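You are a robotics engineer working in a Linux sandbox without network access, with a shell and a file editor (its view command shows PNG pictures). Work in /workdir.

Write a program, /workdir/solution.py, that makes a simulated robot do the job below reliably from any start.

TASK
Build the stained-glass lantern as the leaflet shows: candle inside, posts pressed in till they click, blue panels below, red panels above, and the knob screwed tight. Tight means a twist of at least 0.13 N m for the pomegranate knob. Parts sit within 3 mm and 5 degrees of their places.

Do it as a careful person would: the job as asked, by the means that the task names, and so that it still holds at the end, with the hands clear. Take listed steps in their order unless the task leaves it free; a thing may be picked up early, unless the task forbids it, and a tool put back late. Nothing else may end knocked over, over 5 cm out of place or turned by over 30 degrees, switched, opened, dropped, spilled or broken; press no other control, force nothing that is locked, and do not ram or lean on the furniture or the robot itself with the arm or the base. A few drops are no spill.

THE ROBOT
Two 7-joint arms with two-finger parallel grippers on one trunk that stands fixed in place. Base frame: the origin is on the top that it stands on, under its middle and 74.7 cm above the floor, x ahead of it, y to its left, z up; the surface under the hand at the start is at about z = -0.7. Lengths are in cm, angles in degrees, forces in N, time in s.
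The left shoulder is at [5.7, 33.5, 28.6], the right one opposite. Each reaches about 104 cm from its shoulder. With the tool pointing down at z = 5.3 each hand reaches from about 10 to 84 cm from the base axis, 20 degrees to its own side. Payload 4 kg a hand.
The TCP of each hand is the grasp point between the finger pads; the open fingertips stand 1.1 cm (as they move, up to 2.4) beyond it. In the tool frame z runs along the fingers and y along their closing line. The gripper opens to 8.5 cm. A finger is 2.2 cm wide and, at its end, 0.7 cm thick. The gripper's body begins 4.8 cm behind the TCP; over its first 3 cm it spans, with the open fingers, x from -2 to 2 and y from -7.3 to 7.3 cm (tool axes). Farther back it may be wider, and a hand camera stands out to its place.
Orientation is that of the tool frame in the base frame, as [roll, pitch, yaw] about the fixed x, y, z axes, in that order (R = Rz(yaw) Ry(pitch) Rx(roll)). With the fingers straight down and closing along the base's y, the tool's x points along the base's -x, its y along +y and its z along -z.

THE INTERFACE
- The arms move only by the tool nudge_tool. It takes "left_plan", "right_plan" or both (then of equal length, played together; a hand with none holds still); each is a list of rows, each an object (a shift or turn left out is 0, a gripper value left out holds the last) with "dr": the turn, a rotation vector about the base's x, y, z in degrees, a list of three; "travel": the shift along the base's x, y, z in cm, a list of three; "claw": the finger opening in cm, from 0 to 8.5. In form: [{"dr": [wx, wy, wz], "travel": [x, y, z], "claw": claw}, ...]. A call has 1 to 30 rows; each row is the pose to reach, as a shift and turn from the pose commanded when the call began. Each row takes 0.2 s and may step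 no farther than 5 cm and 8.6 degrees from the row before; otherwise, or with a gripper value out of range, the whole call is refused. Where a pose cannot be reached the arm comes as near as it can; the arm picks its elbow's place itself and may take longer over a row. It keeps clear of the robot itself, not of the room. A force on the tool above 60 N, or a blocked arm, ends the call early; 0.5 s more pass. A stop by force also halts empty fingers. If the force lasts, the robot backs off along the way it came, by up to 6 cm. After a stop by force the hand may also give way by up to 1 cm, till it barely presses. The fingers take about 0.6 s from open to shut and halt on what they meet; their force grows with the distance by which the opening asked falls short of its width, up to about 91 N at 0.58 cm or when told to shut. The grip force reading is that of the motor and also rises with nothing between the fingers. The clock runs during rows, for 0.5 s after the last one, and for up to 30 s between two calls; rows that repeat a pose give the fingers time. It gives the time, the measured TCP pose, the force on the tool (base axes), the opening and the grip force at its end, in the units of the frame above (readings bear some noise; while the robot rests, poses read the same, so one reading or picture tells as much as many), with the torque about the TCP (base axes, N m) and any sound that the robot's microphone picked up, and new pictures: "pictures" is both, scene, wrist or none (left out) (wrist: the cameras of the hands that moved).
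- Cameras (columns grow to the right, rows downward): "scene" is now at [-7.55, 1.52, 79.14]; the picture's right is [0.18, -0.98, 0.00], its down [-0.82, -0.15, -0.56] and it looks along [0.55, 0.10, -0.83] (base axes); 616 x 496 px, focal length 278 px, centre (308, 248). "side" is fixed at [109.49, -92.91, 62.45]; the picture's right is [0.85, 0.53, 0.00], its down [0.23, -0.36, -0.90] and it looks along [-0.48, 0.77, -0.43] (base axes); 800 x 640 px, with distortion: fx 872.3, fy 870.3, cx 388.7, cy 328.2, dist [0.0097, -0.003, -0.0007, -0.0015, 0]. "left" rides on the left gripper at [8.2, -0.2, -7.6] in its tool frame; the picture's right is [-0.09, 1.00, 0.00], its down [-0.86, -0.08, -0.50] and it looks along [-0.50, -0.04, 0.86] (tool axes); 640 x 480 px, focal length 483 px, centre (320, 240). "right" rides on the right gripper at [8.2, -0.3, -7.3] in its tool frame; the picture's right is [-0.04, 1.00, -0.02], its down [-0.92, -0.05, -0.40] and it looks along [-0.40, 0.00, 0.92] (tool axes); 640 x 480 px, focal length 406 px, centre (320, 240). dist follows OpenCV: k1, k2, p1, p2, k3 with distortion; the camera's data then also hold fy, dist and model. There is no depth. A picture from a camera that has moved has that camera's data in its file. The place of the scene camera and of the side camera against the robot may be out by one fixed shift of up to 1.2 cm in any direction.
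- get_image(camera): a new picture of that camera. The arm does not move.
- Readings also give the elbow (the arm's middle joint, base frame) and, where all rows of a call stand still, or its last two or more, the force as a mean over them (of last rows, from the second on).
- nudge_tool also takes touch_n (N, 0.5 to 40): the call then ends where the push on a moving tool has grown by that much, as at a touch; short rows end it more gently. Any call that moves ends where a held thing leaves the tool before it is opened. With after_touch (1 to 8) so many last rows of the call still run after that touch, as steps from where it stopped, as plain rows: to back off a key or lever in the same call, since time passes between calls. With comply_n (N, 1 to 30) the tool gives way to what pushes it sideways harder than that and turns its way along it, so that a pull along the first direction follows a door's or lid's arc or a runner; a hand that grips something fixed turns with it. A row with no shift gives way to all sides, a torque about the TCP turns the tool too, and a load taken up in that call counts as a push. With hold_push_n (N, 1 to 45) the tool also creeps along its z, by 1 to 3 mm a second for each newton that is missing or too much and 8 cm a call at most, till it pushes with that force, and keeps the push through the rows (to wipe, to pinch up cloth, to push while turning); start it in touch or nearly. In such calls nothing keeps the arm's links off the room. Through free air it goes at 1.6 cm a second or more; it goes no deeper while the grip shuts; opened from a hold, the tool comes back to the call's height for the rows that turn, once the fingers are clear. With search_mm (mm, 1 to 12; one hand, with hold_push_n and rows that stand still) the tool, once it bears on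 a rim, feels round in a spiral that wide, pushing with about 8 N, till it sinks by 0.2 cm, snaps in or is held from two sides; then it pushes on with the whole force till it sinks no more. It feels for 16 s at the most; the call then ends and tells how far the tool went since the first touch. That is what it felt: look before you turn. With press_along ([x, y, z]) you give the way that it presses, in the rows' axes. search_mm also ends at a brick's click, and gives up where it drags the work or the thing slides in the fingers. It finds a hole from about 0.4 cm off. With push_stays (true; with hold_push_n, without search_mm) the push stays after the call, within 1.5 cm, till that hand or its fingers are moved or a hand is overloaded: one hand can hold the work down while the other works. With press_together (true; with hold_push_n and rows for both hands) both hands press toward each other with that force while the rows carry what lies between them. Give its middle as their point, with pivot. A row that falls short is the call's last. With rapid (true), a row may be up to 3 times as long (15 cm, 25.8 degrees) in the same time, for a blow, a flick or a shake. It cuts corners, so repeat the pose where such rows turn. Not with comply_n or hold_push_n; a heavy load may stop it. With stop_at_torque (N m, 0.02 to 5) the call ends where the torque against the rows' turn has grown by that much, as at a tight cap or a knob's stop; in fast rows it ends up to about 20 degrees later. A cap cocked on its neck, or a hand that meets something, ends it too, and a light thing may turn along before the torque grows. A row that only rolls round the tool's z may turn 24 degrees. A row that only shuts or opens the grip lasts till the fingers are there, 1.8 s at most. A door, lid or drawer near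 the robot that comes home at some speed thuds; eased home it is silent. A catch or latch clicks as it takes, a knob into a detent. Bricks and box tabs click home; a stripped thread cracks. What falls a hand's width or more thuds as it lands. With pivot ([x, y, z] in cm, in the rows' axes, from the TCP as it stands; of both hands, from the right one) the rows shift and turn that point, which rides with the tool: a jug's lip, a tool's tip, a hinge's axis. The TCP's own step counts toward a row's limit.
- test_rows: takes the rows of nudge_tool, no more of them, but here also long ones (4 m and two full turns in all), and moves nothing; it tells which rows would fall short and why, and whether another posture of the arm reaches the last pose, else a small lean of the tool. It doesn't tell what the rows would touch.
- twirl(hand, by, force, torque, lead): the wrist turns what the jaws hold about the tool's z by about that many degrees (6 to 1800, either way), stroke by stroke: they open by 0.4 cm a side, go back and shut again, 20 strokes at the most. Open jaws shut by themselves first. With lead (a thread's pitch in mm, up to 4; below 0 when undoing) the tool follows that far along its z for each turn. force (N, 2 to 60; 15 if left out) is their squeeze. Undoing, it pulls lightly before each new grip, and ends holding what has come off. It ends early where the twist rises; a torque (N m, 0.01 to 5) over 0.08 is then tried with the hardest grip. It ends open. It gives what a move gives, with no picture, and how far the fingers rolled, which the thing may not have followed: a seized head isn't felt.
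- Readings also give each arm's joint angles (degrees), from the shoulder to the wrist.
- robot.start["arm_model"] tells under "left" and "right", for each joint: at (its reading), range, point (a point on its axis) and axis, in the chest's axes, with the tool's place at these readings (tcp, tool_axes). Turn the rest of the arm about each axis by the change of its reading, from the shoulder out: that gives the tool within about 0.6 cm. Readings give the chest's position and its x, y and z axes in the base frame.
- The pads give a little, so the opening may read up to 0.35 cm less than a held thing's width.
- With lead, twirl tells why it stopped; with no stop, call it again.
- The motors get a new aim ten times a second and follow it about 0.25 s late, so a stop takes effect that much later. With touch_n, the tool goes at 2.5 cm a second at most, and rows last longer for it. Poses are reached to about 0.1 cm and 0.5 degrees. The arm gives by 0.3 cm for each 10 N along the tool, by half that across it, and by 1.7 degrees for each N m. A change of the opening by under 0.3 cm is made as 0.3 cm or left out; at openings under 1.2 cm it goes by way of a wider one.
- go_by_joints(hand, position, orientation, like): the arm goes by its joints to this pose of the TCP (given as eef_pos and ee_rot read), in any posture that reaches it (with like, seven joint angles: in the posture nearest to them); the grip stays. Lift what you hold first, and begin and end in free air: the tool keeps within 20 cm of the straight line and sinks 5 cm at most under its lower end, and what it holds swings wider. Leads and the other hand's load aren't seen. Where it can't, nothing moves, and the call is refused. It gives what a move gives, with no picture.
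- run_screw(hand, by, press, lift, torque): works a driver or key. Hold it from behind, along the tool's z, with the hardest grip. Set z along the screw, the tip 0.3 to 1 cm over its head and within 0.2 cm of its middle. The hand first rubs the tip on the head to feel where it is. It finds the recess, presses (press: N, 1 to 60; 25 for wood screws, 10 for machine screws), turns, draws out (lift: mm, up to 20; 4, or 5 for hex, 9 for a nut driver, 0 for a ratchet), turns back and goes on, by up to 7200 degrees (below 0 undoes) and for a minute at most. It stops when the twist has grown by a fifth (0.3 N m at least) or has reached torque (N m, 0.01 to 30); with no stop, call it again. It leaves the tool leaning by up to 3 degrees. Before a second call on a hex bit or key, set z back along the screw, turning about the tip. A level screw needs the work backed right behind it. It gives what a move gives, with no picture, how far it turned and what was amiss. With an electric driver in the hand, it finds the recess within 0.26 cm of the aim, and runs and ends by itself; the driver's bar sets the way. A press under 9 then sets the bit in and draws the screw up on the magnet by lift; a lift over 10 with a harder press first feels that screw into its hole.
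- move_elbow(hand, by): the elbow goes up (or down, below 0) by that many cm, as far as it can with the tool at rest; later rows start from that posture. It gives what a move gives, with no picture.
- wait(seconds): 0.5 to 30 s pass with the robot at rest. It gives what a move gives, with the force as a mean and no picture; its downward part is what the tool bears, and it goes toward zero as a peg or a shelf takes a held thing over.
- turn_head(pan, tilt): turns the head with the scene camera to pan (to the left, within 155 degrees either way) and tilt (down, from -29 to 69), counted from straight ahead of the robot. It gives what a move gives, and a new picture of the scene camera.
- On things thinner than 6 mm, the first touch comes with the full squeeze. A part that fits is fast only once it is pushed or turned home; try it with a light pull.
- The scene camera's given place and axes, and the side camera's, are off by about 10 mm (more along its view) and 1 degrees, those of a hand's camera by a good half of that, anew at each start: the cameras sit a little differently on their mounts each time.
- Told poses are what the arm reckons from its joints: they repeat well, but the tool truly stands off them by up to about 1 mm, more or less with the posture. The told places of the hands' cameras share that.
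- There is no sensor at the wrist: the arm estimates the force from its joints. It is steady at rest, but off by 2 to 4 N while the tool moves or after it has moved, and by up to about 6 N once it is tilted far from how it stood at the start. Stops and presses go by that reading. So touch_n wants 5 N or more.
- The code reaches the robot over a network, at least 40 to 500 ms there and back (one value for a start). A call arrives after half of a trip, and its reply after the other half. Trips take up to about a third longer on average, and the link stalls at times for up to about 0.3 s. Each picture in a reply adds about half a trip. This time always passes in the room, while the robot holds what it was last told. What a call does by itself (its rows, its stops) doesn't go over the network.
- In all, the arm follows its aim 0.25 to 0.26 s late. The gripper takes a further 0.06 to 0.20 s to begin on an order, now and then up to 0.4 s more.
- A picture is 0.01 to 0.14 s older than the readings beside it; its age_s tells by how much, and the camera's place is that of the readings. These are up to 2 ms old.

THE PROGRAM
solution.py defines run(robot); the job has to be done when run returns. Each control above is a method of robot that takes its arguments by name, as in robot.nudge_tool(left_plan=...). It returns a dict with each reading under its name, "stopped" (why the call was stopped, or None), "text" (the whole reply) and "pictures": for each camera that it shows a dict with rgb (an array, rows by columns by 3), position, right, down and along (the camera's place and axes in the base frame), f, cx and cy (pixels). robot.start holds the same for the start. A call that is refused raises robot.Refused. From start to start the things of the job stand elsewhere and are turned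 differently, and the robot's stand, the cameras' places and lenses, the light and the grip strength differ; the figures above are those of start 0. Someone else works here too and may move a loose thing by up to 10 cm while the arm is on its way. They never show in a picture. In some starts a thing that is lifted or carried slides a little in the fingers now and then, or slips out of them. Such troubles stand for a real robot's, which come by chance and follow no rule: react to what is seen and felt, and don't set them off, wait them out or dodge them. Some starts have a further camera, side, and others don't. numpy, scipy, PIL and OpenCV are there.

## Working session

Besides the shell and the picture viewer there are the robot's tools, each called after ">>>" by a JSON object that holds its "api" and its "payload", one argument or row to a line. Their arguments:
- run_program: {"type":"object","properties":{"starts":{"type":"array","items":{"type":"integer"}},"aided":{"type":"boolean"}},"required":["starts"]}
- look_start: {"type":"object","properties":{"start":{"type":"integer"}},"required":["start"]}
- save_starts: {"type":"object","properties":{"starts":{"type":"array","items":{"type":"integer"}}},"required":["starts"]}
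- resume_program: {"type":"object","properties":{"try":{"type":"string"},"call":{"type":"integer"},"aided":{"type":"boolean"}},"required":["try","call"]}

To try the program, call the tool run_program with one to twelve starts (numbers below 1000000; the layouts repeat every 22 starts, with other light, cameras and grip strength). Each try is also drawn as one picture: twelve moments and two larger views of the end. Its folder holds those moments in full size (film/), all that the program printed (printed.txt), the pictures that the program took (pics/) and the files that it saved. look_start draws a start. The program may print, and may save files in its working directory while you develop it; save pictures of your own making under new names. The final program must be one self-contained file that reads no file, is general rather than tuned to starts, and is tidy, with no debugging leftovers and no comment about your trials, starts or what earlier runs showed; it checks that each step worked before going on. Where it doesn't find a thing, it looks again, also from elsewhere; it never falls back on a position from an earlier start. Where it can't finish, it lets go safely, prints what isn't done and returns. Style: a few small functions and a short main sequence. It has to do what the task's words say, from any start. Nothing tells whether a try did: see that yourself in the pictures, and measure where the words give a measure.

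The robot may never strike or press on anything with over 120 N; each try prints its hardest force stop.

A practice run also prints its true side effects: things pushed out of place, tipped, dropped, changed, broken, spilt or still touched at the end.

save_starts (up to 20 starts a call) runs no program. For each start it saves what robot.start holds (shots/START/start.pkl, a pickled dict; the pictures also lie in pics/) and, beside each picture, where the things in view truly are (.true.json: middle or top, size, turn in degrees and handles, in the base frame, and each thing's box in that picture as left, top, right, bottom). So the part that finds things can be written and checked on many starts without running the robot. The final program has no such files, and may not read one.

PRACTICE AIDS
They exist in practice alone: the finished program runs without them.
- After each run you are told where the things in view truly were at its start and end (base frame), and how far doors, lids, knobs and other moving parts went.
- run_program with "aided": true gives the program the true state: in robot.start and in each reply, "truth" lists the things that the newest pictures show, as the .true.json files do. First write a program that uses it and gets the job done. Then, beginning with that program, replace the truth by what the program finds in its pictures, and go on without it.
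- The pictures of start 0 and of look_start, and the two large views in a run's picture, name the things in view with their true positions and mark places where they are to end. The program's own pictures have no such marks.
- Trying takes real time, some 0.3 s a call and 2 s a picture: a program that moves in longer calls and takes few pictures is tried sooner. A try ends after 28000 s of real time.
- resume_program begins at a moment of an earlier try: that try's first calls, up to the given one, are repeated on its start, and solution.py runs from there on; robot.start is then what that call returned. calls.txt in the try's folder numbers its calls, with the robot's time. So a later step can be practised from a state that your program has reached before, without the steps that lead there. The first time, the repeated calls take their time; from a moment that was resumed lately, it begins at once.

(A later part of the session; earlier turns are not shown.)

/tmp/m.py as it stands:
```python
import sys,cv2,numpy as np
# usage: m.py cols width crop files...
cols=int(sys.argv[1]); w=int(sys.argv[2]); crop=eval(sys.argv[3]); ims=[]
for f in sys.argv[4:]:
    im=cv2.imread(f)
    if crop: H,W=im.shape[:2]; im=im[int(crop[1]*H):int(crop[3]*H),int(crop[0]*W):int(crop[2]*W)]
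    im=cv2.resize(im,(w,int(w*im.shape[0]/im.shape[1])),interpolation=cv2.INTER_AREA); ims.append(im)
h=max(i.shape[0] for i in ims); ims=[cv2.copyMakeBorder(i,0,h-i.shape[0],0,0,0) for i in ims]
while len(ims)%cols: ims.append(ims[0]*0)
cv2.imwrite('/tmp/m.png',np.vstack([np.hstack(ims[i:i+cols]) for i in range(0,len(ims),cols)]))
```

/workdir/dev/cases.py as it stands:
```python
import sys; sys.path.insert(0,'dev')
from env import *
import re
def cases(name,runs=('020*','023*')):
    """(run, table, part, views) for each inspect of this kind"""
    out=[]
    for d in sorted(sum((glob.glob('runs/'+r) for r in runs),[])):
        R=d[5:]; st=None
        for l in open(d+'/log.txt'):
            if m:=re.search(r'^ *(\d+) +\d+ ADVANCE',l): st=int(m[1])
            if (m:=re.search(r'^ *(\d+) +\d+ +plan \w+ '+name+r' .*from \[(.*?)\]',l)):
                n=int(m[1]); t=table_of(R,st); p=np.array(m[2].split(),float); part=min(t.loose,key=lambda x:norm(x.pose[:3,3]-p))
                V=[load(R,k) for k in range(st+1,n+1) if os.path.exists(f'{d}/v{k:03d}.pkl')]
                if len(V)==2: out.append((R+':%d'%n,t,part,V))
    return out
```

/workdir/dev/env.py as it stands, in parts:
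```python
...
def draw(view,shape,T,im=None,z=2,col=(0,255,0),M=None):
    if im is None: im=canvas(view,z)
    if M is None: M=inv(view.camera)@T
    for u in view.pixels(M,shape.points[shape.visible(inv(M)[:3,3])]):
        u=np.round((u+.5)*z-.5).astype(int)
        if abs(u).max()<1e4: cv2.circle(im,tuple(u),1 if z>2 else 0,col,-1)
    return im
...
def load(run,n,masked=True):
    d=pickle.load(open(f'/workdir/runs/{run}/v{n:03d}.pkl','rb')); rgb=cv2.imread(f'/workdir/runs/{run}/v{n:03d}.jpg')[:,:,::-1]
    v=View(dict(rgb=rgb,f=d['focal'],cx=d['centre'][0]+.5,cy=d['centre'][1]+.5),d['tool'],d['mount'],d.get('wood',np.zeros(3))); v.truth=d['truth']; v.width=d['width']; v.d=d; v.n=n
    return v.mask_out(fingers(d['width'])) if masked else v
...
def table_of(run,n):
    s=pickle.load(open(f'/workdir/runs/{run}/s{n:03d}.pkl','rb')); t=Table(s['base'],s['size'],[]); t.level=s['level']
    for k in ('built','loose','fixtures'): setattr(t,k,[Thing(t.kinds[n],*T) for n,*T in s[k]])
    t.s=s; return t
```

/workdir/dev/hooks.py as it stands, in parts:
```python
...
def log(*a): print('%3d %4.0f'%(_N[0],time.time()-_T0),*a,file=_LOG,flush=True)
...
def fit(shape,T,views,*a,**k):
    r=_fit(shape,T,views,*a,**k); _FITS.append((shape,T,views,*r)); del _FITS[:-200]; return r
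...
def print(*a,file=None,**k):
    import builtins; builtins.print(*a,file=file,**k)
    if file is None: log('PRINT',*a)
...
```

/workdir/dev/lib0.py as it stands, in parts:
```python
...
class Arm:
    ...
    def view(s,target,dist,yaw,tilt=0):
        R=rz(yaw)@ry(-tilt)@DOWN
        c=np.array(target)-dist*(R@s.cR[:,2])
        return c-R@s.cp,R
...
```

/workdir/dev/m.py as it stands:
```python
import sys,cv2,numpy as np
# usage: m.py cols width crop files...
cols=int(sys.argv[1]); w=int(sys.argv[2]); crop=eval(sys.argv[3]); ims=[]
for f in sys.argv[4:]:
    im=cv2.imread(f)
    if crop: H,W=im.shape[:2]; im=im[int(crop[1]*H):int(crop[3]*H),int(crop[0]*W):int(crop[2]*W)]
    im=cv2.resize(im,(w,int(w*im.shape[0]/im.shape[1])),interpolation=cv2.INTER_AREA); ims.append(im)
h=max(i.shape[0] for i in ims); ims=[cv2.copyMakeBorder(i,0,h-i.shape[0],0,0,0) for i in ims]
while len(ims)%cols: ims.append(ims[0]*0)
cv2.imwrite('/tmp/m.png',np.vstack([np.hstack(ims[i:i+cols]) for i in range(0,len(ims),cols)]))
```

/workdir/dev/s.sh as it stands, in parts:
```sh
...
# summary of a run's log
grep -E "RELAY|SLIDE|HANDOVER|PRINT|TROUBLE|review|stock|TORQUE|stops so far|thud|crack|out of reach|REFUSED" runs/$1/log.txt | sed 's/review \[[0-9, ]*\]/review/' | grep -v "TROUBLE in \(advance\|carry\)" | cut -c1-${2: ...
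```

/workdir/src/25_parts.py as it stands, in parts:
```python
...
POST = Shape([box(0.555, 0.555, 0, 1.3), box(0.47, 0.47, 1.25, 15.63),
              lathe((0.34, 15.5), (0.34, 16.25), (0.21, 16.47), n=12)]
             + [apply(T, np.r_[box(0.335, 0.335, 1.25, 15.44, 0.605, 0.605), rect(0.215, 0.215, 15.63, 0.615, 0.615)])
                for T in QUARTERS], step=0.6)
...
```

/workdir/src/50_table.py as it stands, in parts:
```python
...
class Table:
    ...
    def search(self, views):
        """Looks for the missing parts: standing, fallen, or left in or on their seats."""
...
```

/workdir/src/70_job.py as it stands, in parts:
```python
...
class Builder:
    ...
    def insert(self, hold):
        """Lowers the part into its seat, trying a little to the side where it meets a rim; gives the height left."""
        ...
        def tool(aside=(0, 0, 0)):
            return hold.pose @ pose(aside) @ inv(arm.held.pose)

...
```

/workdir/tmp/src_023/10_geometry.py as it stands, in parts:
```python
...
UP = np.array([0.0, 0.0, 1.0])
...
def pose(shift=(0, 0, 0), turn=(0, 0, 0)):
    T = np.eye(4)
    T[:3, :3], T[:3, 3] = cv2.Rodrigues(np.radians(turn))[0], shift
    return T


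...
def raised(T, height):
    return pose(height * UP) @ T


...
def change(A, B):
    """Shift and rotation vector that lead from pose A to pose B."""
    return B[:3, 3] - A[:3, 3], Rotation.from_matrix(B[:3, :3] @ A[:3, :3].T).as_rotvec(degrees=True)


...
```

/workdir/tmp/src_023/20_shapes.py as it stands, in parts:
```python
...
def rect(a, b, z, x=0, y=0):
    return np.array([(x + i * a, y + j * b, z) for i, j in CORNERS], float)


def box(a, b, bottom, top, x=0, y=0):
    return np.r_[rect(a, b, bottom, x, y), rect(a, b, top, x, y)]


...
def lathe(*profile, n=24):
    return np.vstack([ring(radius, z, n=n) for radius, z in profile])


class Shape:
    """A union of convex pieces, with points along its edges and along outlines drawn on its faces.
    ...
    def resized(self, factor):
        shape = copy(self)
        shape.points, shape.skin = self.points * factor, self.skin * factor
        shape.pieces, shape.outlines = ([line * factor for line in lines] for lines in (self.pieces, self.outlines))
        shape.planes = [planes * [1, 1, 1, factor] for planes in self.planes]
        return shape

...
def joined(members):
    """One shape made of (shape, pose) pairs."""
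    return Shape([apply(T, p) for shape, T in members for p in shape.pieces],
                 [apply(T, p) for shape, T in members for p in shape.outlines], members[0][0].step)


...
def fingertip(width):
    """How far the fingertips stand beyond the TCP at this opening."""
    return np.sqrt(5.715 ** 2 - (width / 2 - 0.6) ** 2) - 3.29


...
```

```bash
cd /workdir && for s in 48 51; do echo == $s; tac runs/025_start$s/log.txt | sed '/ADVANCE knob/q' | tac | sed -n '/left \[/,$p' | sed -E "s/\{'hand[^}]*\}//" | cut -c1-150 ; python - <<E
import pickle,glob
p=None
for f in sorted(glob.glob('runs/025_start$s/v*.pkl'),key=lambda f:int(f.split('/v')[-1][:-4])):
    for x in pickle.load(open(f,'rb'))['truth']:
        if 'base' in x['name'] and x['yaw']!=p: p=x['yaw']; print(f.split('/')[-1],p,end='; ')
print()
E
done; grep -E "plan .*(candle|post|knob|roof)|TROUBLE in adv|review" runs/025_start48/log.txt | sed -E 's/review \[[0-9, ]+\]/review/' | cut -c1-210
```

```text
== 48
1084 2554    left [0.07 0.   0.63] of 2.0
1085 2607     r twirl  [53.93, -14.46, 24.91] F [0.4, -0.1, -0.7] M 0.02 w 3.86 0.1 fingers rolled: 360.0 / strokes: 3
1088 2668     r twirl  [54.03, -14.47, 24.82] F [-1.3, -0.6, -3.2] M -0.04 w 3.86 0.1 fingers rolled: 360.0 / strokes: 3
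1091 2731     r twirl  [54.02, -14.57, 24.69] F [-0.5, 1.3, -1.1] M 0.03 w 3.86 0.1 fingers rolled: 360.0 / strokes: 3
1094 2791     r twirl  [54.12, -14.59, 24.66] F [0.3, -0.3, -0.5] M -0.04 w 3.86 0.0 fingers rolled: 360.0 / strokes: 3
1097 2852     r twirl  [54.13, -14.53, 24.47] F [-0.9, -0.2, -0.3] M 0.05 w 3.86 0.1 fingers rolled: 360.0 / strokes: 3
1100 2904     r twirl  [54.15, -14.62, 24.38] F [0.5, -1.8, 0.2] M -0.14 w 3.82 0.0 fingers rolled: 158.0 / strokes: 3 / stopped: the twist at the wri
1103 2912     r  {} [54.03, -14.58, 24.35] F [0.9, 2.9, -0.4] M 0.0 w 2.61 72.4 
1104 2924     r  {} [54.01, -14.55, 24.35] F [1.2, 2.5, -0.7] M 0.08 w 2.61 72.7 
1105 2927     r  {} [54.01, -14.55, 24.35] F [1.4, 2.4, -1.1] M -0.11 w 4.06 0.0 
1105 2927   TORQUE True
1106 2928     r  {} [54.02, -14.55, 24.34] F [1.6, 2.5, -0.9] M -0.11 w 4.64 0.0 
1111 2935   fit check_seat 0.40 d[-0.07 -0.05  0.  ] r[ 0.2 -0.5  0. ] 
1112 2938 PRINT The lantern is built.
1112 2938 PRINT calls 1112 wall 2938
v009.pkl 47.0; v1109.pkl 16.0; 
== 51
870 2199    left [ 0.01 -0.02  0.55] of 2.0
871 2258     l twirl  [45.38, 3.69, 25.07] F [1.3, 0.8, -1.6] M 0.05 w 3.87 0.0 fingers rolled: 360.0 / strokes: 3
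874 2323     l twirl  [45.28, 3.73, 25.06] F [0.7, 1.0, -1.7] M -0.08 w 3.87 0.0 fingers rolled: 360.0 / strokes: 3
877 2381     l twirl  [45.41, 3.76, 24.87] F [0.0, 0.5, -2.1] M 0.0 w 3.87 0.0 fingers rolled: 360.0 / strokes: 3
880 2441     l twirl  [45.23, 3.73, 24.7] F [1.3, 0.6, -1.6] M -0.03 w 3.87 0.1 fingers rolled: 360.0 / strokes: 3
883 2503     l twirl  [45.26, 3.74, 24.63] F [1.2, -0.2, -0.7] M -0.05 w 3.87 0.1 fingers rolled: 360.0 / strokes: 3
886 2541     l twirl  [45.27, 3.76, 24.47] F [2.4, 2.0, -2.1] M -0.08 w 3.87 0.1 fingers rolled: 71.0 / strokes: 3 / stopped: the twist at the wrist r
889 2548     l  {} [45.33, 3.57, 24.52] F [2.0, 1.4, 0.0] M 0.02 w 2.64 47.5 
890 2559     l  {} [45.35, 3.59, 24.53] F [0.5, 0.3, -0.3] M 0.38 w 2.64 47.5 
891 2561     l  {} [45.36, 3.59, 24.52] F [1.2, 0.2, -0.7] M -0.12 w 3.99 0.0 
891 2561   TORQUE True
892 2562     l  {} [45.36, 3.59, 24.52] F [1.1, 0.1, -0.8] M -0.12 w 4.59 0.0 
897 2569   fit check_seat 0.47 d[ 0.02 -0.03  0.15] r[ 0.1  0.1 -0. ] 
898 2572 PRINT The lantern is built.
898 2572 PRINT calls 898 wall 2572
v008.pkl 64.0; v257.pkl 63.0; v895.pkl 51.0; 
 77  206   plan right candle SEAT grasp [-0.31 0.00 4.89] y180.0 t10.0 open 5.3 from [40.75 18.62 0.09] y-55.9 t0.0 to [53.75 -14.49 0.63] y-163.1 t0.0
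 87  226   TROUBLE in advance a part slipped from the right hand
129  314   review missing {} base [53.73 -14.51 -0.61] y46.9 t0.0 [('candle', '[41.29 19.15 0.09] y2.6 t0.0')]
137  349   TROUBLE in advance the candle is not where it was
179  438   review missing {} base [53.75 -14.49 -0.61] y46.9 t0.0 [('candle', '[41.29 19.15 0.09] y-2.9 t0.0')]
184  467   plan right candle SEAT grasp [-0.31 0.00 4.89] y180.0 t10.0 open 5.3 from [41.28 19.11 0.09] y-63.3 t0.0 to [53.75 -14.49 0.63] y-163.1 t0.0
209  520   plan left post SEAT grasp [0.32 0.00 15.08] y180.0 t10.0 open 3.9 from [43.85 8.52 0.26] y165.4 t0.1 to [53.92 -21.35 0.91] y137.0 t0.0
218  536   TROUBLE in advance a part slipped from the left hand
259  668   review missing {} base [53.74 -14.46 -0.61] y46.8 t0.0 [('post', '[43.86 8.53 0.27] y72.5 t0.1')]
263  693   plan left post SEAT grasp [0.64 0.00 15.09] y180.0 t20.0 open 3.9 from [46.31 27.16 0.09] y82.8 t0.0 to [53.96 -21.29 0.91] y136.8 t0.0
288  756   plan right post SEAT grasp [0.00 0.00 15.02] y180.0 t0.0 open 3.9 from [45.45 14.79 0.09] y-104.6 t0.0 to [60.55 -14.25 0.91] y-133.2 t0.0
313  813   plan left post SEAT grasp [0.32 0.00 15.08] y180.0 t10.0 open 3.9 from [47.21 18.51 0.09] y179.2 t0.0 to [47.03 -14.93 0.91] y137.3 t0.0
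322  828   TROUBLE in advance a part slipped from the left hand
363  963   review missing {} base [53.94 -14.65 -0.61] y47.2 t0.0 [('post', '[48.18 18.45 1.02] y93.6 t90.0')]
371  996   plan left post SEAT grasp [0.32 0.00 15.08] y180.0 t10.0 open 3.9 from [43.85 8.53 0.26] y162.4 t0.2 to [47.12 -14.92 0.91] y137.2 t0.0
395 1048   plan left post RELAY grasp [1.87 0.00 13.70] y180.0 t90.0 open 2.7 from [48.16 18.45 1.02] y-97.2 t90.0 to [46.00 36.00 0.31] y-135.0 t90.0
408 1079   plan left post SEAT grasp [-1.49 0.00 14.93] y180.0 t40.0 open 3.9 from [46.10 36.02 0.31] y67.6 t90.0 to [53.66 -7.81 0.91] y47.3 t0.0
515 1267   TROUBLE in advance the post would not go in
557 1328   review missing {} base [53.98 -14.66 -0.61] y47.1 t0.0 []
564 1345   plan left post SEAT grasp [-1.49 0.00 14.93] y180.0 t40.0 open 3.9 from [46.20 35.79 0.31] y0.4 t90.0 to [53.73 -7.84 0.91] y47.1 t0.0
710 1690   TROUBLE in advance a part slipped from the right hand
751 1802   review missing {} base [54.04 -14.58 -0.61] y47.3 t0.0 [('rail', '[35.06 -55.51 -0.06] y164.4 t0.0')]
941 2261   plan left roof SEAT grasp [0.32 0.00 6.16] y180.0 t10.0 open 4.2 from [58.77 27.23 0.09] y140.4 t0.0 to [54.07 -14.62 16.74] y137.3 t0.0
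950 2275   TROUBLE in advance a part slipped from the left hand
991 2343   review missing {} base [54.07 -14.64 -0.61] y47.2 t0.0 [('roof', '[58.88 27.26 0.09] y48.6 t0.0')]
995 2359   plan left roof SEAT grasp [0.32 0.00 6.16] y180.0 t10.0 open 4.2 from [58.88 27.26 0.09] y138.6 t0.0 to [54.07 -14.64 16.74] y137.2 t0.0
1017 2402   plan right knob SEAT grasp [0.00 0.00 2.62] y180.0 t0.0 open 4.6 from [33.95 12.93 0.09] y-129.2 t0.0 to [54.06 -14.63 21.71] y-162.8 t0.0
1026 2416   TROUBLE in advance a part slipped from the right hand
1068 2500   review missing {} base [54.07 -14.64 -0.61] y47.3 t0.0 
1073 2529   plan right knob SEAT grasp [0.00 0.00 2.62] y180.0 t0.0 open 4.6 from [33.86 12.89 0.09] y-122.2 t0.0 to [54.07 -14.64 21.71] y-162.7 t0.0
```

```bash
cd /workdir && R=runs/025_start48; awk '$1>=129 && $1<=137' $R/log.txt | grep fit; grep -A8 "ADVANCE candle" $R/log.txt | grep "fit inspect"; awk '$1>=408 && $1<=450' $R/log.txt | grep -v "true in"| cut -c1-170; echo ...;  awk '$1>=564 && $1<=590' $R/log.txt | grep -v "true in"| cut -c1-170; ls $R/o13* $R/o41* $R/o57*; python dev/m.py 2 900 None $R/o13[0-9]_* $R/o41[0-9]_sight*
```

```text
137  349   fit inspect 0.41 d[ 0.04 -0.04 -0.02] r[ 0.  -0.   3.9] [0.41 0.41 0.41]
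 77  205   fit inspect 0.41 d[ 0.03 -0.02 -0.01] r[0.  0.  0.5] [0.41 0.41 0.4 ]
137  349   fit inspect 0.41 d[ 0.04 -0.04 -0.02] r[ 0.  -0.   3.9] [0.41 0.41 0.41]
184  466   fit inspect 0.46 d[-0.   -0.04 -0.02] r[ 0.  -0.1 -0.1] [0.45 0.45 0.45]
408 1078   fit inspect 0.77 d[-0.04  0.1   0.02] r[ 0.2  0.1 -0. ] [0.77 0.77 0.77]
408 1079   plan left post SEAT grasp [-1.49 0.00 14.93] y180.0 t40.0 open 3.9 from [46.10 36.02 0.31] y67.6 t90.0 to [53.66 -7.81 0.91] y47.3 t0.0
410 1083     l  {'touch_n': 7} [46.02, 50.92, 1.77] F [-0.5, -2.2, -2.6] M 0.47 w 3.86 0.0 
411 1085     l  {} [46.02, 50.93, 1.79] F [-0.8, -2.2, -2.3] M 0.48 w 1.83 72.3 
417 1099   fit sight 0.49 d[0.16 0.   0.21] r[-0. -0.  0.] [0.43 0.41 0.41]
417 1099   fit sight 0.79 d[ 0.05 -0.14  0.  ] r[ 0.  -0.  -0.1] [0.79 0.79 0.65]
419 1103     l  {'touch_n': 6} [52.81, -9.01, 17.27] F [3.7, -1.9, -2.1] M 0.3 w 1.83 72.5 stopped in row 7: touch
419 1103    left [ 0.01 -0.05  1.44] of 1.9
424 1110   fit sight 0.47 d[0.15 0.   0.2 ] r[-0. -0.  0.] [0.42 0.38 0.37]
424 1110   fit sight 0.74 d[-0.01 -0.    0.  ] r[ 0.  0. -0.] [0.72 0.71 0.35]
426 1115     l  {'touch_n': 6} [52.9, -8.93, 17.24] F [3.5, -2.6, -2.5] M 0.19 w 1.83 72.8 stopped in row 8: touch
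426 1115    left [0.1  0.04 1.41] of 1.9
431 1122   fit sight 0.47 d[0.15 0.   0.2 ] r[-0. -0.  0.] [0.38 0.38 0.37]
431 1122   fit sight 0.78 d[-0.02  0.02  0.  ] r[ 0.  -0.   0.1] [0.76 0.74 0.35]
433 1126     l  {'touch_n': 6} [52.85, -8.94, 17.27] F [3.0, -1.9, -1.1] M 0.2 w 1.83 72.6 stopped in row 8: touch
433 1126    left [ 0.01 -0.05  1.44] of 1.9
438 1132   fit sight 0.49 d[0.15 0.   0.2 ] r[-0. -0.  0.] [0.4  0.38 0.38]
438 1132   fit sight 0.74 d[ 0.03 -0.03  0.  ] r[-0.  0. -0.] [0.73 0.72 0.34]
440 1137     l  {'touch_n': 6} [52.7, -8.95, 17.27] F [0.5, -2.1, -1.3] M -0.02 w 1.83 72.4 stopped in row 8: touch
440 1137    left [-0.   -0.04  1.44] of 1.9
445 1144   fit sight 0.49 d[0.15 0.   0.2 ] r[ 0. -0. -0.] [0.43 0.4  0.4 ]
445 1144   fit sight 0.74 d[-0.03  0.04  0.  ] r[ 0. -0. -0.] [0.72 0.7  0.34]
447 1149     l  {'touch_n': 6} [52.69, -9.13, 17.25] F [3.4, -1.0, -2.6] M 0.06 w 1.83 72.5 stopped in row 8: touch
447 1149    left [ 0.03 -0.05  1.42] of 1.9
...
564 1345   fit inspect 0.77 d[ 0.08 -0.1  -0.23] r[-0.4 -0.  -0. ] [0.77 0.77 0.77]
564 1345   plan left post SEAT grasp [-1.49 0.00 14.93] y180.0 t40.0 open 3.9 from [46.20 35.79 0.31] y0.4 t90.0 to [53.73 -7.84 0.91] y47.1 t0.0
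566 1350     l  {'touch_n': 7} [46.03, 50.69, 1.8] F [2.5, 0.1, -3.1] M -0.07 w 3.86 0.0 
567 1351     l  {} [46.04, 50.7, 1.81] F [2.4, 0.0, -2.8] M -0.04 w 1.83 73.1 
573 1367   fit sight 0.77 d[0.15 0.   0.2 ] r[-0.1 -0.1  0. ] [0.6  0.6  0.58]
573 1367   fit sight 0.77 d[ 0.03 -0.07  0.  ] r[ 0. -0.  0.] [0.75 0.75 0.36]
575 1373     l  {'touch_n': 6} [52.73, -8.97, 16.03] F [4.2, -5.0, -1.0] M 0.43 w 1.83 72.8 stopped in row 13: touch
575 1373    left [-0.04  0.    0.21] of 1.9
576 1378     l  {'touch_n': 18} [52.75, -9.05, 16.03] F [4.7, -3.4, -1.1] M 0.4 w 1.83 72.5 stopped in row 11: touch
577 1384     l  {'touch_n': 28} [52.76, -9.0, 16.03] F [3.7, -2.3, 0.1] M 0.33 w 1.83 72.3 stopped in row 15: touch
578 1391     l  {'touch_n': 40} [52.63, -9.1, 15.91] F [1.7, -3.3, -0.5] M 0.22 w 1.83 72.6 heard: snap / stopped in row 19: touch
579 1393     l  {} [52.68, -8.94, 15.91] F [2.6, -3.7, -2.1] M 0.26 w 3.82 0.1 
584 1400   fit check_seat 0.75 d[-0.04  0.02  0.09] r[ 0.1 -0.   0.1] 
584 1400 ADVANCE blue panel [ 60  64 -15  29  50 103  70] [-19   1  13  88   0  90  42]
589 1412   fit inspect 0.81 d[-0.06 -0.01  0.02] r[-0.  -0.  -0.2] [0.8 0.8 0.8]
589 1413   plan right blue panel SEAT grasp [0.00 0.00 3.92] y180.0 t0.0 open 2.5 from [44.75 -33.22 3.33] y-105.5 t0.0 to [57.34 -11.14 5.37] y137.1 t0.0
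runs/025_start48/o135_inspect.jpg
runs/025_start48/o137_inspect.jpg
runs/025_start48/o415_sight.jpg
runs/025_start48/o417_sight.jpg
runs/025_start48/o571_sight.jpg
runs/025_start48/o573_sight.jpg
```

View /tmp/m.png

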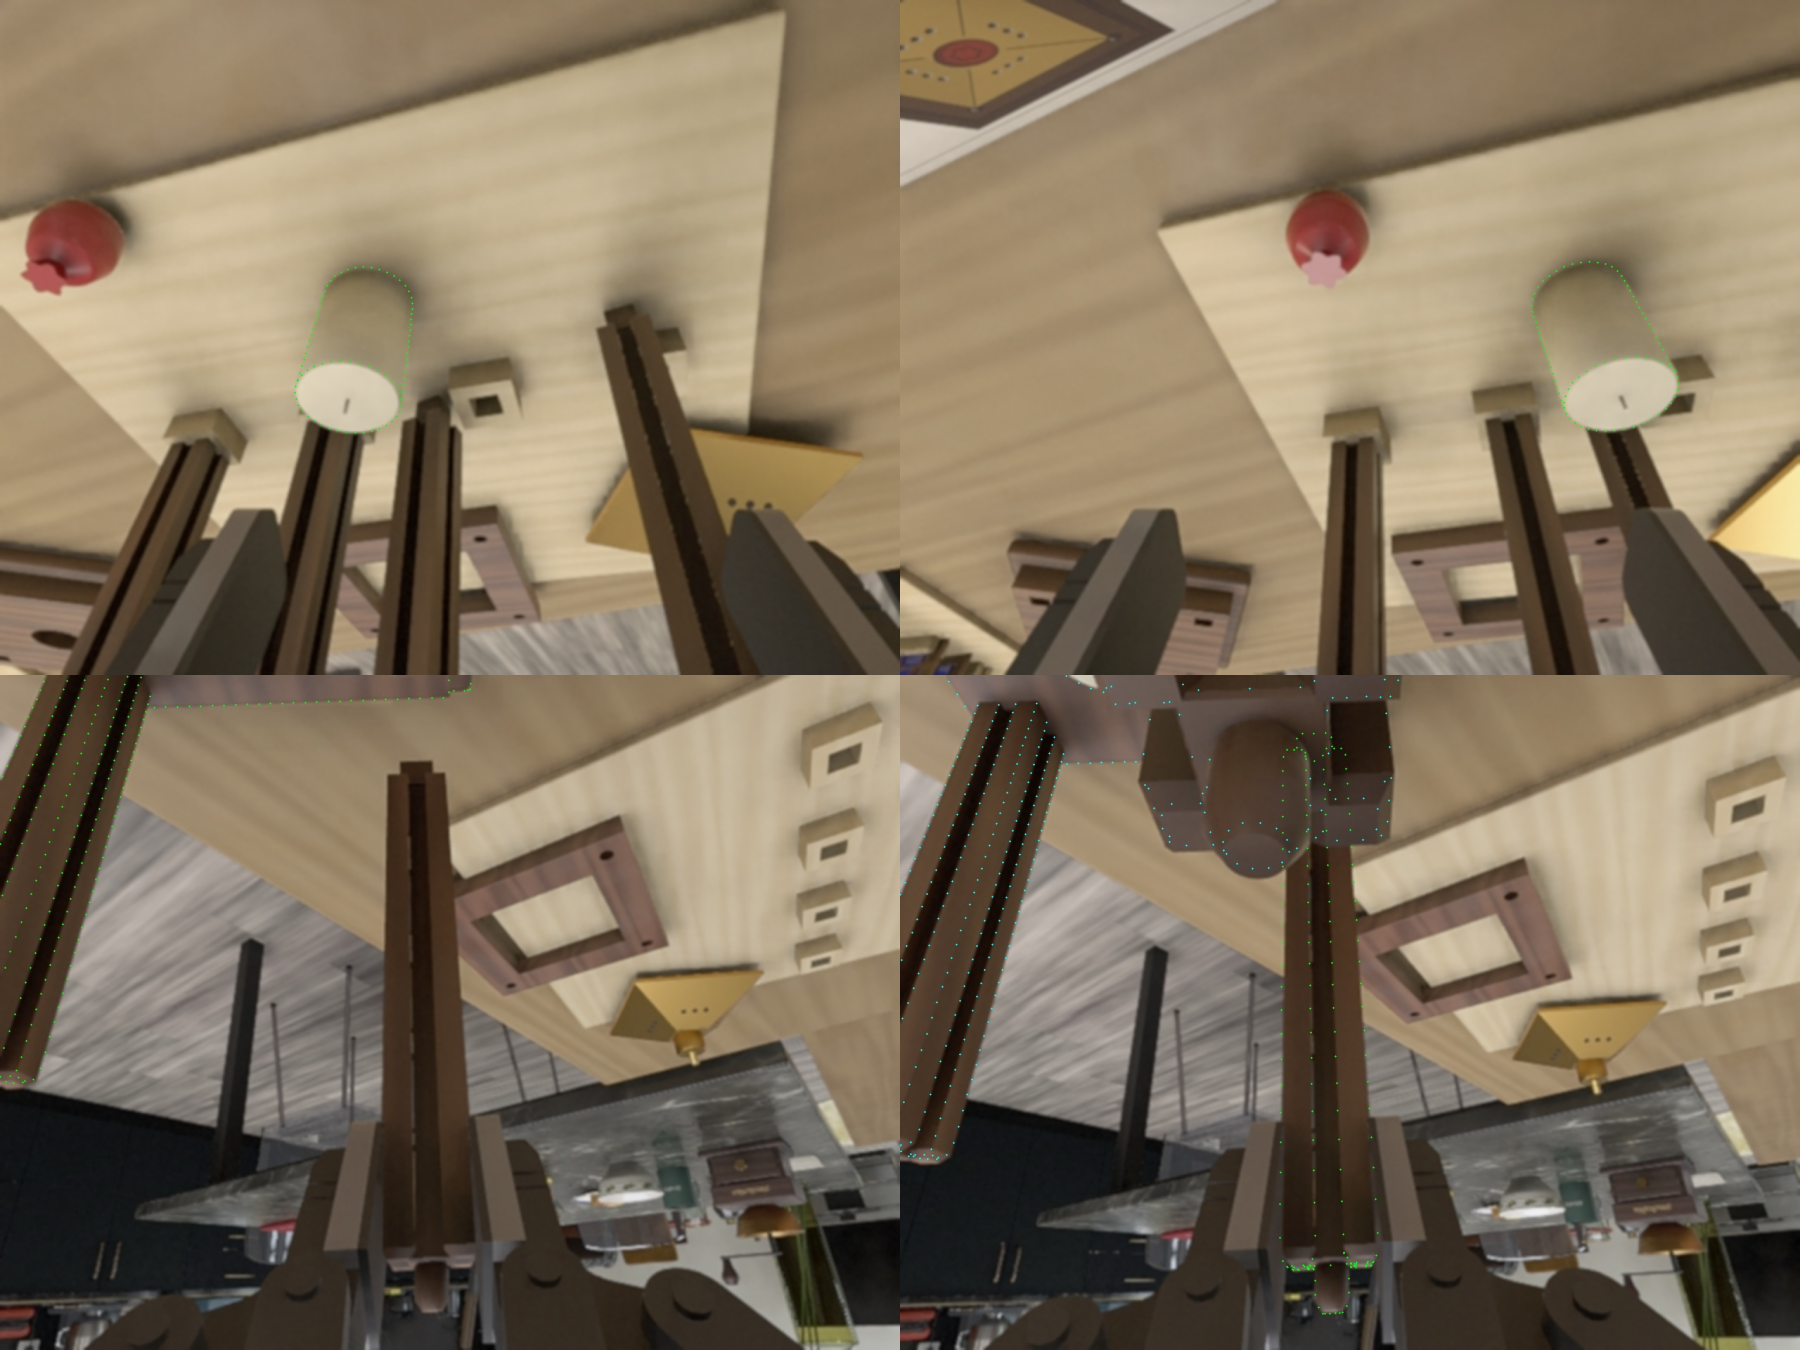

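```bash
cd /workdir && export OMP_NUM_THREADS=1 OPENBLAS_NUM_THREADS=1 && cat > tmp/d.py <<'E'
import sys; sys.path.insert(0,'dev')
from cases import *
import collections
S=collections.defaultdict(list)
for d in sorted(sum((glob.glob('runs/'+a) for a in sys.argv[1:]),[])):
    R=d[5:]; seen=set()
    for l in open(d+'/log.txt'):
        if m:=re.search(r'^ *(\d+) +\d+ ADVANCE',l): st=int(m[1]); t=None
        if (m:=re.search(r'^ *(\d+) +\d+ +fit sight',l)) and int(m[1]) not in seen:
            n=int(m[1]); seen.add(n); t=t or table_of(R,st)
            ns=[k for k in range(n-4,n+1) if os.path.exists(f'{d}/v{k:03d}.pkl')][-2:]; views=[load(R,k) for k in ns]
            name,P=views[0].d['held']; kind=t.kinds[name]
            if 'panel' in name: continue
            still, shape = copy(views[-1]), joined([(kind.shape, P)])
            still.image = np.mean([view.image for view in views], 0)
            spread = (.03, .003, .03, .05, .15, .05); pad=pose((fingertip(still.width)-1.2)*UP)
            ds=np.arange(-0.25, 1.1, 0.25); s0 = max(fit(shape, raised(still.tool, -d), [still], spread)[1] for d in ds)
            F=[fit(shape, still.tool@pad@pose(turn=(0,a,0))@inv(pad), [still], spread) for a in np.arange(-9,9.1,1.5) if a]
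            T,s=max(F,key=last)
            S[name].append((s-s0,s0,change(np.eye(4),inv(still.tool)@T)[1][1],R[9:]+':%d'%n))
for k,v in S.items():
    v=sorted(v)[::-1]; v=[x for i,x in enumerate(v) if not(x[3].startswith('48:4') or x[3].startswith('48:50')) or i<2]
    print(k,len(v),' '.join('%.2f(%.2f a%.1f %s)'%x for x in v[:7]))
E
python tmp/d.py '025*' > tmp/d0.out & python tmp/d.py '024_start4*' '024_start53'; wait; cat tmp/d0.out
```

```text
candle 3 0.16(0.49 a-4.4 47:90) 0.02(0.78 a1.4 46:89) -0.08(0.81 a1.3 53:101)
post 14 -0.03(0.69 a-1.5 53:174) -0.04(0.62 a1.6 47:135) -0.04(0.61 a-1.5 53:167) -0.07(0.65 a1.5 47:158) -0.10(0.73 a-1.5 53:146) -0.12(0.80 a-1.2 53:125) -0.12(0.75 a1.4 47:112)
rail 13 0.04(0.64 a1.5 46:366) 0.02(0.65 a1.5 53:356) 0.01(0.57 a1.4 47:293) 0.01(0.58 a-1.5 47:358) 0.00(0.48 a-1.5 47:336) -0.01(0.66 a1.4 46:322) -0.02(0.66 a-1.5 53:305)
frame 3 -0.10(0.69 a-6.0 47:466) -0.15(0.76 a-1.4 53:492) -0.15(0.72 a-1.4 46:476)
roof 3 -0.06(0.73 a1.2 46:497) -0.11(0.70 a-1.2 53:513) -0.12(0.71 a1.3 47:487)
knob 3 0.05(0.55 a-1.5 46:531) 0.03(0.61 a-1.5 53:546) -0.00(0.54 a1.5 47:510)
candle 2 -0.03(0.57 a-3.0 48:193) -0.08(0.61 a-1.5 51:142)
post 10 0.30(0.47 a-4.4 48:424) 0.29(0.47 a-4.3 48:431) -0.05(0.60 a-1.5 48:380) -0.06(0.78 a-1.5 48:573) -0.10(0.75 a-1.4 48:297) -0.11(0.76 a1.5 51:227) -0.11(0.54 a1.4 48:272)
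rail 8 -0.00(0.44 a-1.5 48:689) -0.01(0.65 a1.4 51:564) -0.03(0.59 a1.5 48:788) -0.05(0.61 a-1.5 51:463) -0.05(0.63 a1.5 51:585) -0.08(0.64 a-1.5 51:543) -0.08(0.52 a1.5 48:821)
frame 2 -0.15(0.73 a1.4 48:929) -0.16(0.78 a1.0 51:698)
roof 2 -0.10(0.69 a1.1 51:778) -0.11(0.66 a1.3 48:1004)
knob 2 0.01(0.54 a-3.0 51:868) -0.04(0.57 a-4.5 48:1082)
```

```bash
cd /workdir && awk '$1>=81 && $1<=99' runs/024_start47/log.txt | cut -c1-170; awk '$1>=138 && $1<=153' runs/024_start63/log.txt | cut -c1-170;  python dev/m.py 2 800 None runs/024_start47/o090_sight.jpg runs/024_start63/o142_sight.jpg
```

```text
 81  358   fit inspect 0.52 d[-0.03  0.02  0.02] r[-0.  -0.  -2.5] [0.52 0.52 0.52]
 81  359   plan left candle SEAT grasp [-0.30 0.00 5.05] y180.0 t10.0 open 5.5 from [28.98 29.72 -0.01] y161.6 t0.0 to [47.62 -7.05 1.32] y118.6 t0.0
 83  364     l  {'touch_n': 7} [29.26, 29.66, 5.02] F [-0.3, -0.3, 2.6] M 0.07 w 5.51 0.1 
 84  366     l  {} [29.28, 29.65, 5.05] F [-0.2, 0.5, 2.0] M 0.13 w 3.46 47.2 
 88  375      true in hand [-0.01 -0.05 -0.  ] tilt 0
 90  377      true in hand [-0.   -0.   -0.01] tilt 0
 90  378   fit sight 0.49 d[-0.    0.    0.41] r[-0.  -0.1  0. ] [0.46 0.43 0.27]
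 90  378   fit sight 0.75 d[-0.01  0.01 -0.  ] r[-0. -0.  0.] [0.75 0.75 0.75]
 92  382     l  {'touch_n': 6} [47.78, -7.33, 7.68] F [-0.5, -2.1, -0.2] M -0.01 w 3.46 47.4 stopped in row 10: touch
 92  382    left [-0.01  0.06  1.15] of 2.3
 93  387     l  {'touch_n': 15} [47.83, -7.36, 6.44] F [-2.3, -0.3, 2.6] M -0.05 w 3.46 47.7 stopped in row 16: touch
 94  389     l  {} [47.85, -7.38, 6.43] F [-2.2, -0.6, 1.5] M -0.01 w 5.54 0.0 
 99  396   fit check_seat 0.80 d[-0.02 -0.03 -0.09] r[ 0.6 -0.3  0. ] 
 99  396 ADVANCE post [ 35  59 -16  42  17  89  15] [-35   2  -3  88   0  91  42]
140  493      true in hand [ 0.03 -0.06 -0.05] tilt 0
142  495      true in hand [-0.01  0.   -0.03] tilt 0
142  495   fit sight 0.59 d[ 0.05 -0.    0.03] r[0.  0.1 0. ] [0.56 0.52 0.4 ]
142  495   fit sight 0.76 d[ 0.02 -0.    0.  ] r[-0.  0.  0.] [0.76 0.76 0.76]
144  500     l  {'touch_n': 6} [49.58, -14.37, 6.08] F [0.1, 0.1, -0.3] M 0.12 w 3.47 70.9 stopped in row 12: touch
144  500    left [0.06 0.01 1.01] of 2.3
145  504     l  {'touch_n': 15} [49.56, -14.39, 5.36] F [0.1, -0.2, -0.1] M 0.04 w 3.47 70.0 stopped in row 14: touch
146  508     l  {'touch_n': 28} [49.52, -14.35, 5.36] F [0.2, 2.3, 0.6] M 0.04 w 3.47 70.9 stopped in row 13: touch
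147  514     l  {'touch_n': 40} [49.4, -14.25, 5.33] F [-0.6, 3.0, 3.0] M -0.03 w 3.47 70.7 stopped in row 19: touch
148  515     l  {} [49.4, -14.25, 5.33] F [2.0, 0.2, 0.5] M -0.03 w 5.52 0.1 
153  521   fit check_seat 0.66 d[ 0.1   0.01 -0.02] r[-0.2  1.5  0. ] 
153  521 ADVANCE post [ 35  56 -16  51  14  75  -2] [-47   2 -16  87   0  91  41]
```

View /tmp/m.png

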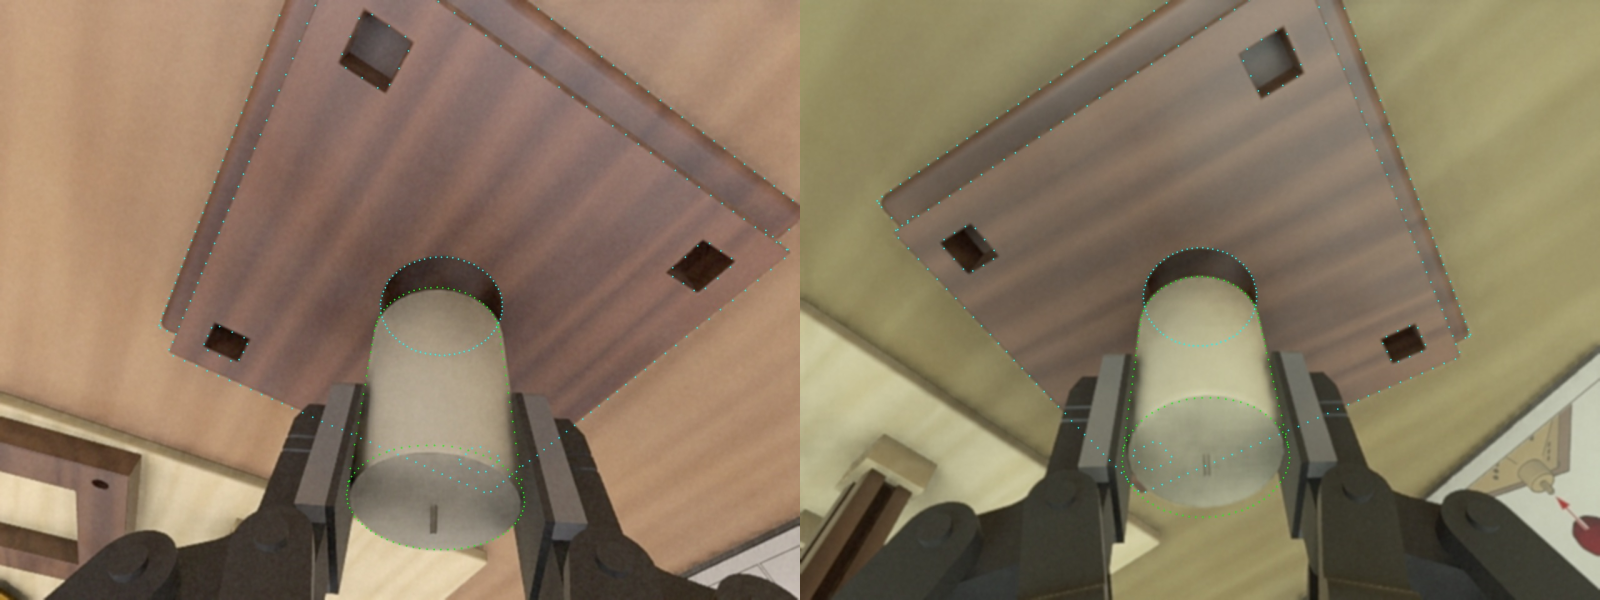

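```bash
cd /workdir && export OMP_NUM_THREADS=1 OPENBLAS_NUM_THREADS=1 && cat > tmp/c.py <<'E'
import sys; sys.path.insert(0,'dev')
from cases import *
C=cases('candle',('023*','024*','025*')); H=[]
for R,t,part,V in C:
    r,n=R.split(':'); n=int(n); vs=[load(r,k) for k in range(n+1,n+14) if os.path.exists(f'runs/{r}/v{k:03d}.pkl')][:2]
    if len(vs)==2 and vs[1].d['held']:
        still=copy(vs[-1]); still.image=np.mean([v.image for v in vs],0); H.append((t,still,vs[0].d['held'][1],R))
    print(R,[(x['size'],round(t.size,3),(np.array(x['size'])/t.size).round(2)) for x in V[0].truth if 'candle' in x['name']])
def ev(prof):
    S=Shape([lathe(*prof,n=36)])
    a=[fit(S.resized(t.size),p.pose,V,p.kind.doubt)[1] for R,t,p,V in C]
    b=[max((fit(joined([(S.resized(t.size),P)]),raised(v.tool,-d),[v],(.03,.003,.03,.05,.15,.05)) for d in (-.25,0,.25)),key=last) for t,v,P,R in H]
    print(prof,'%.3f %.3f'%(np.mean(a),np.mean([x[1] for x in b])),np.array([(x[0]-h[1].tool)[2,3] for x,h in zip(b,H)]).round(2))
ev([(1.69,0),(1.69,4.9)])
ev([(1.69,0),(1.69,4.8),(1.59,4.9)])
ev([(1.69,0),(1.69,4.85),(1.64,4.9)])
ev([(1.65,0),(1.65,4.9)])
ev([(1.59,0),(1.69,.1),(1.69,4.8),(1.59,4.9)])
ev([(1.69,0),(1.69,4.7),(1.59,4.8)])
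ev([(1.69,0),(1.69,4.8)])
E
python tmp/c.py
```

```text
023_start44:92 [([3.4, 3.4, 4.9], np.float64(0.997), array([3.41, 3.41, 4.91]))]
023_start44:144 [([3.4, 3.4, 4.9], np.float64(0.997), array([3.41, 3.41, 4.91]))]
023_start49:82 [([3.6, 3.6, 5.2], np.float64(1.054), array([3.41, 3.41, 4.93]))]
023_start50:216 [([3.4, 3.4, 4.9], np.float64(1.001), array([3.4, 3.4, 4.9]))]
023_start50:328 [([3.4, 3.4, 4.9], np.float64(1.001), array([3.4, 3.4, 4.9]))]
023_start61:80 [([3.4, 3.4, 4.9], np.float64(1.004), array([3.39, 3.39, 4.88]))]
024_start46:80 [([3.4, 3.4, 4.9], np.float64(1.002), array([3.39, 3.39, 4.89]))]
024_start47:81 [([3.5, 3.5, 5.1], np.float64(1.042), array([3.36, 3.36, 4.9 ]))]
024_start53:92 [([3.5, 3.5, 5.1], np.float64(1.028), array([3.41, 3.41, 4.96]))]
024_start54:80 [([3.4, 3.4, 4.8], np.float64(0.987), array([3.45, 3.45, 4.87]))]
024_start63:79 [([3.5, 3.5, 5.0], np.float64(1.023), array([3.42, 3.42, 4.89]))]
024_start63:133 [([3.5, 3.5, 5.0], np.float64(1.023), array([3.42, 3.42, 4.89]))]
024_start65:83 [([3.3, 3.3, 4.8], np.float64(0.985), array([3.35, 3.35, 4.87]))]
025_start48:77 [([3.3, 3.3, 4.8], np.float64(0.982), array([3.36, 3.36, 4.89]))]
025_start48:184 [([3.3, 3.3, 4.8], np.float64(0.982), array([3.36, 3.36, 4.89]))]
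025_start51:80 [([3.3, 3.3, 4.8], np.float64(0.986), array([3.35, 3.35, 4.87]))]
025_start51:133 [([3.3, 3.3, 4.8], np.float64(0.986), array([3.35, 3.35, 4.87]))]
[(1.69, 0), (1.69, 4.9)] 0.471 0.644 [ 0.21  0.23 -0.24  0.27  0.22  0.01 -0.16  0.21  0.26  0.22  0.23  0.24  0.24]
[(1.69, 0), (1.69, 4.8), (1.59, 4.9)] 0.572 0.617 [ 0.2   0.25 -0.    0.27  0.22  0.18 -0.12  0.21  0.26  0.23 -0.01  0.04  0.24]
[(1.69, 0), (1.69, 4.85), (1.64, 4.9)] 0.548 0.594 [ 0.22  0.25 -0.01  0.27  0.22  0.02 -0.14  0.21  0.26  0.23  0.23  0.23  0.24]
[(1.65, 0), (1.65, 4.9)] 0.519 0.458 [ 0.2   0.22  0.25  0.26  0.21 -0.02 -0.14  0.21  0.25  0.22  0.23  0.01  0.23]
[(1.59, 0), (1.69, 0.1), (1.69, 4.8), (1.59, 4.9)] 0.591 0.684 [-0.03 -0.   -0.    0.26  0.02 -0.02 -0.04 -0.01  0.06  0.01 -0.02  0.04  0.03]
[(1.69, 0), (1.69, 4.7), (1.59, 4.8)] 0.564 0.659 [0.04 0.06 0.   0.27 0.23 0.01 0.04 0.05 0.22 0.05 0.05 0.18 0.24]
[(1.69, 0), (1.69, 4.8)] 0.568 0.668 [-0.   -0.01 -0.    0.27  0.23  0.18 -0.08  0.2   0.26  0.23  0.24  0.06  0.24]
```

```bash
cd /workdir && export OMP_NUM_THREADS=1 OPENBLAS_NUM_THREADS=1 && cat > tmp/c.py <<'E'
import sys; sys.path.insert(0,'dev')
from cases import *
C=cases('post',('023*','024*'))[::3]; H=[]
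for R,t,part,V in C:
    r,n=R.split(':'); n=int(n); vs=[load(r,k) for k in range(n+1,n+14) if os.path.exists(f'runs/{r}/v{k:03d}.pkl')][:2]
    if len(vs)==2 and vs[1].d['held']:
        still=copy(vs[-1]); still.image=np.mean([v.image for v in vs],0); H.append((t,still,vs[0].d['held'][1],R))
def ev(a,h,w=.555):
    S=Shape([np.r_[rect(a,a,0),box(w,w,h,1.3)]]+POST.pieces[1:],step=.6)
    b=[max((fit(joined([(S.resized(t.size),P)]),raised(v.tool,-d),[v],(.03,.003,.03,.05,.15,.05)) for d in (-.25,0,.25)),key=last) for t,v,P,R in H]
    print(a,h,w,'%.3f'%(np.mean([x[1] for x in b])),np.array([(x[0]-h[1].tool)[2,3] for x,h in zip(b,H)]).round(2))
    return S,b
ev(.555,.1); ev(.45,.15); ev(.4,.25); S,b=ev(.35,.35)
ims=[]
for (t,v,P,R),(T,s) in list(zip(H,b))[1:4]:
    im=draw(v,S.resized(t.size),v.tool@P,z=3); ims.append(im[:,700:1250])
cv2.imwrite('/tmp/m.png',np.hstack(ims))
E
python tmp/c.py
```

```text
0.555 0.1 0.555 0.728 [ 0.2   0.05  0.24  0.24  0.    0.23 -0.01  0.09  0.22  0.25  0.23  0.05  0.24  0.21]
0.45 0.15 0.555 0.726 [ 0.2   0.05  0.24  0.24  0.    0.23 -0.01  0.09  0.22  0.25  0.23  0.05  0.24  0.21]
0.4 0.25 0.555 0.724 [ 0.2   0.05  0.24  0.24  0.    0.23 -0.01  0.19  0.22  0.25  0.23  0.05  0.24  0.21]
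0.35 0.35 0.555 0.721 [ 0.2   0.05  0.24  0.24  0.    0.23 -0.01  0.09  0.22  0.25  0.23  0.05  0.24  0.21]
```

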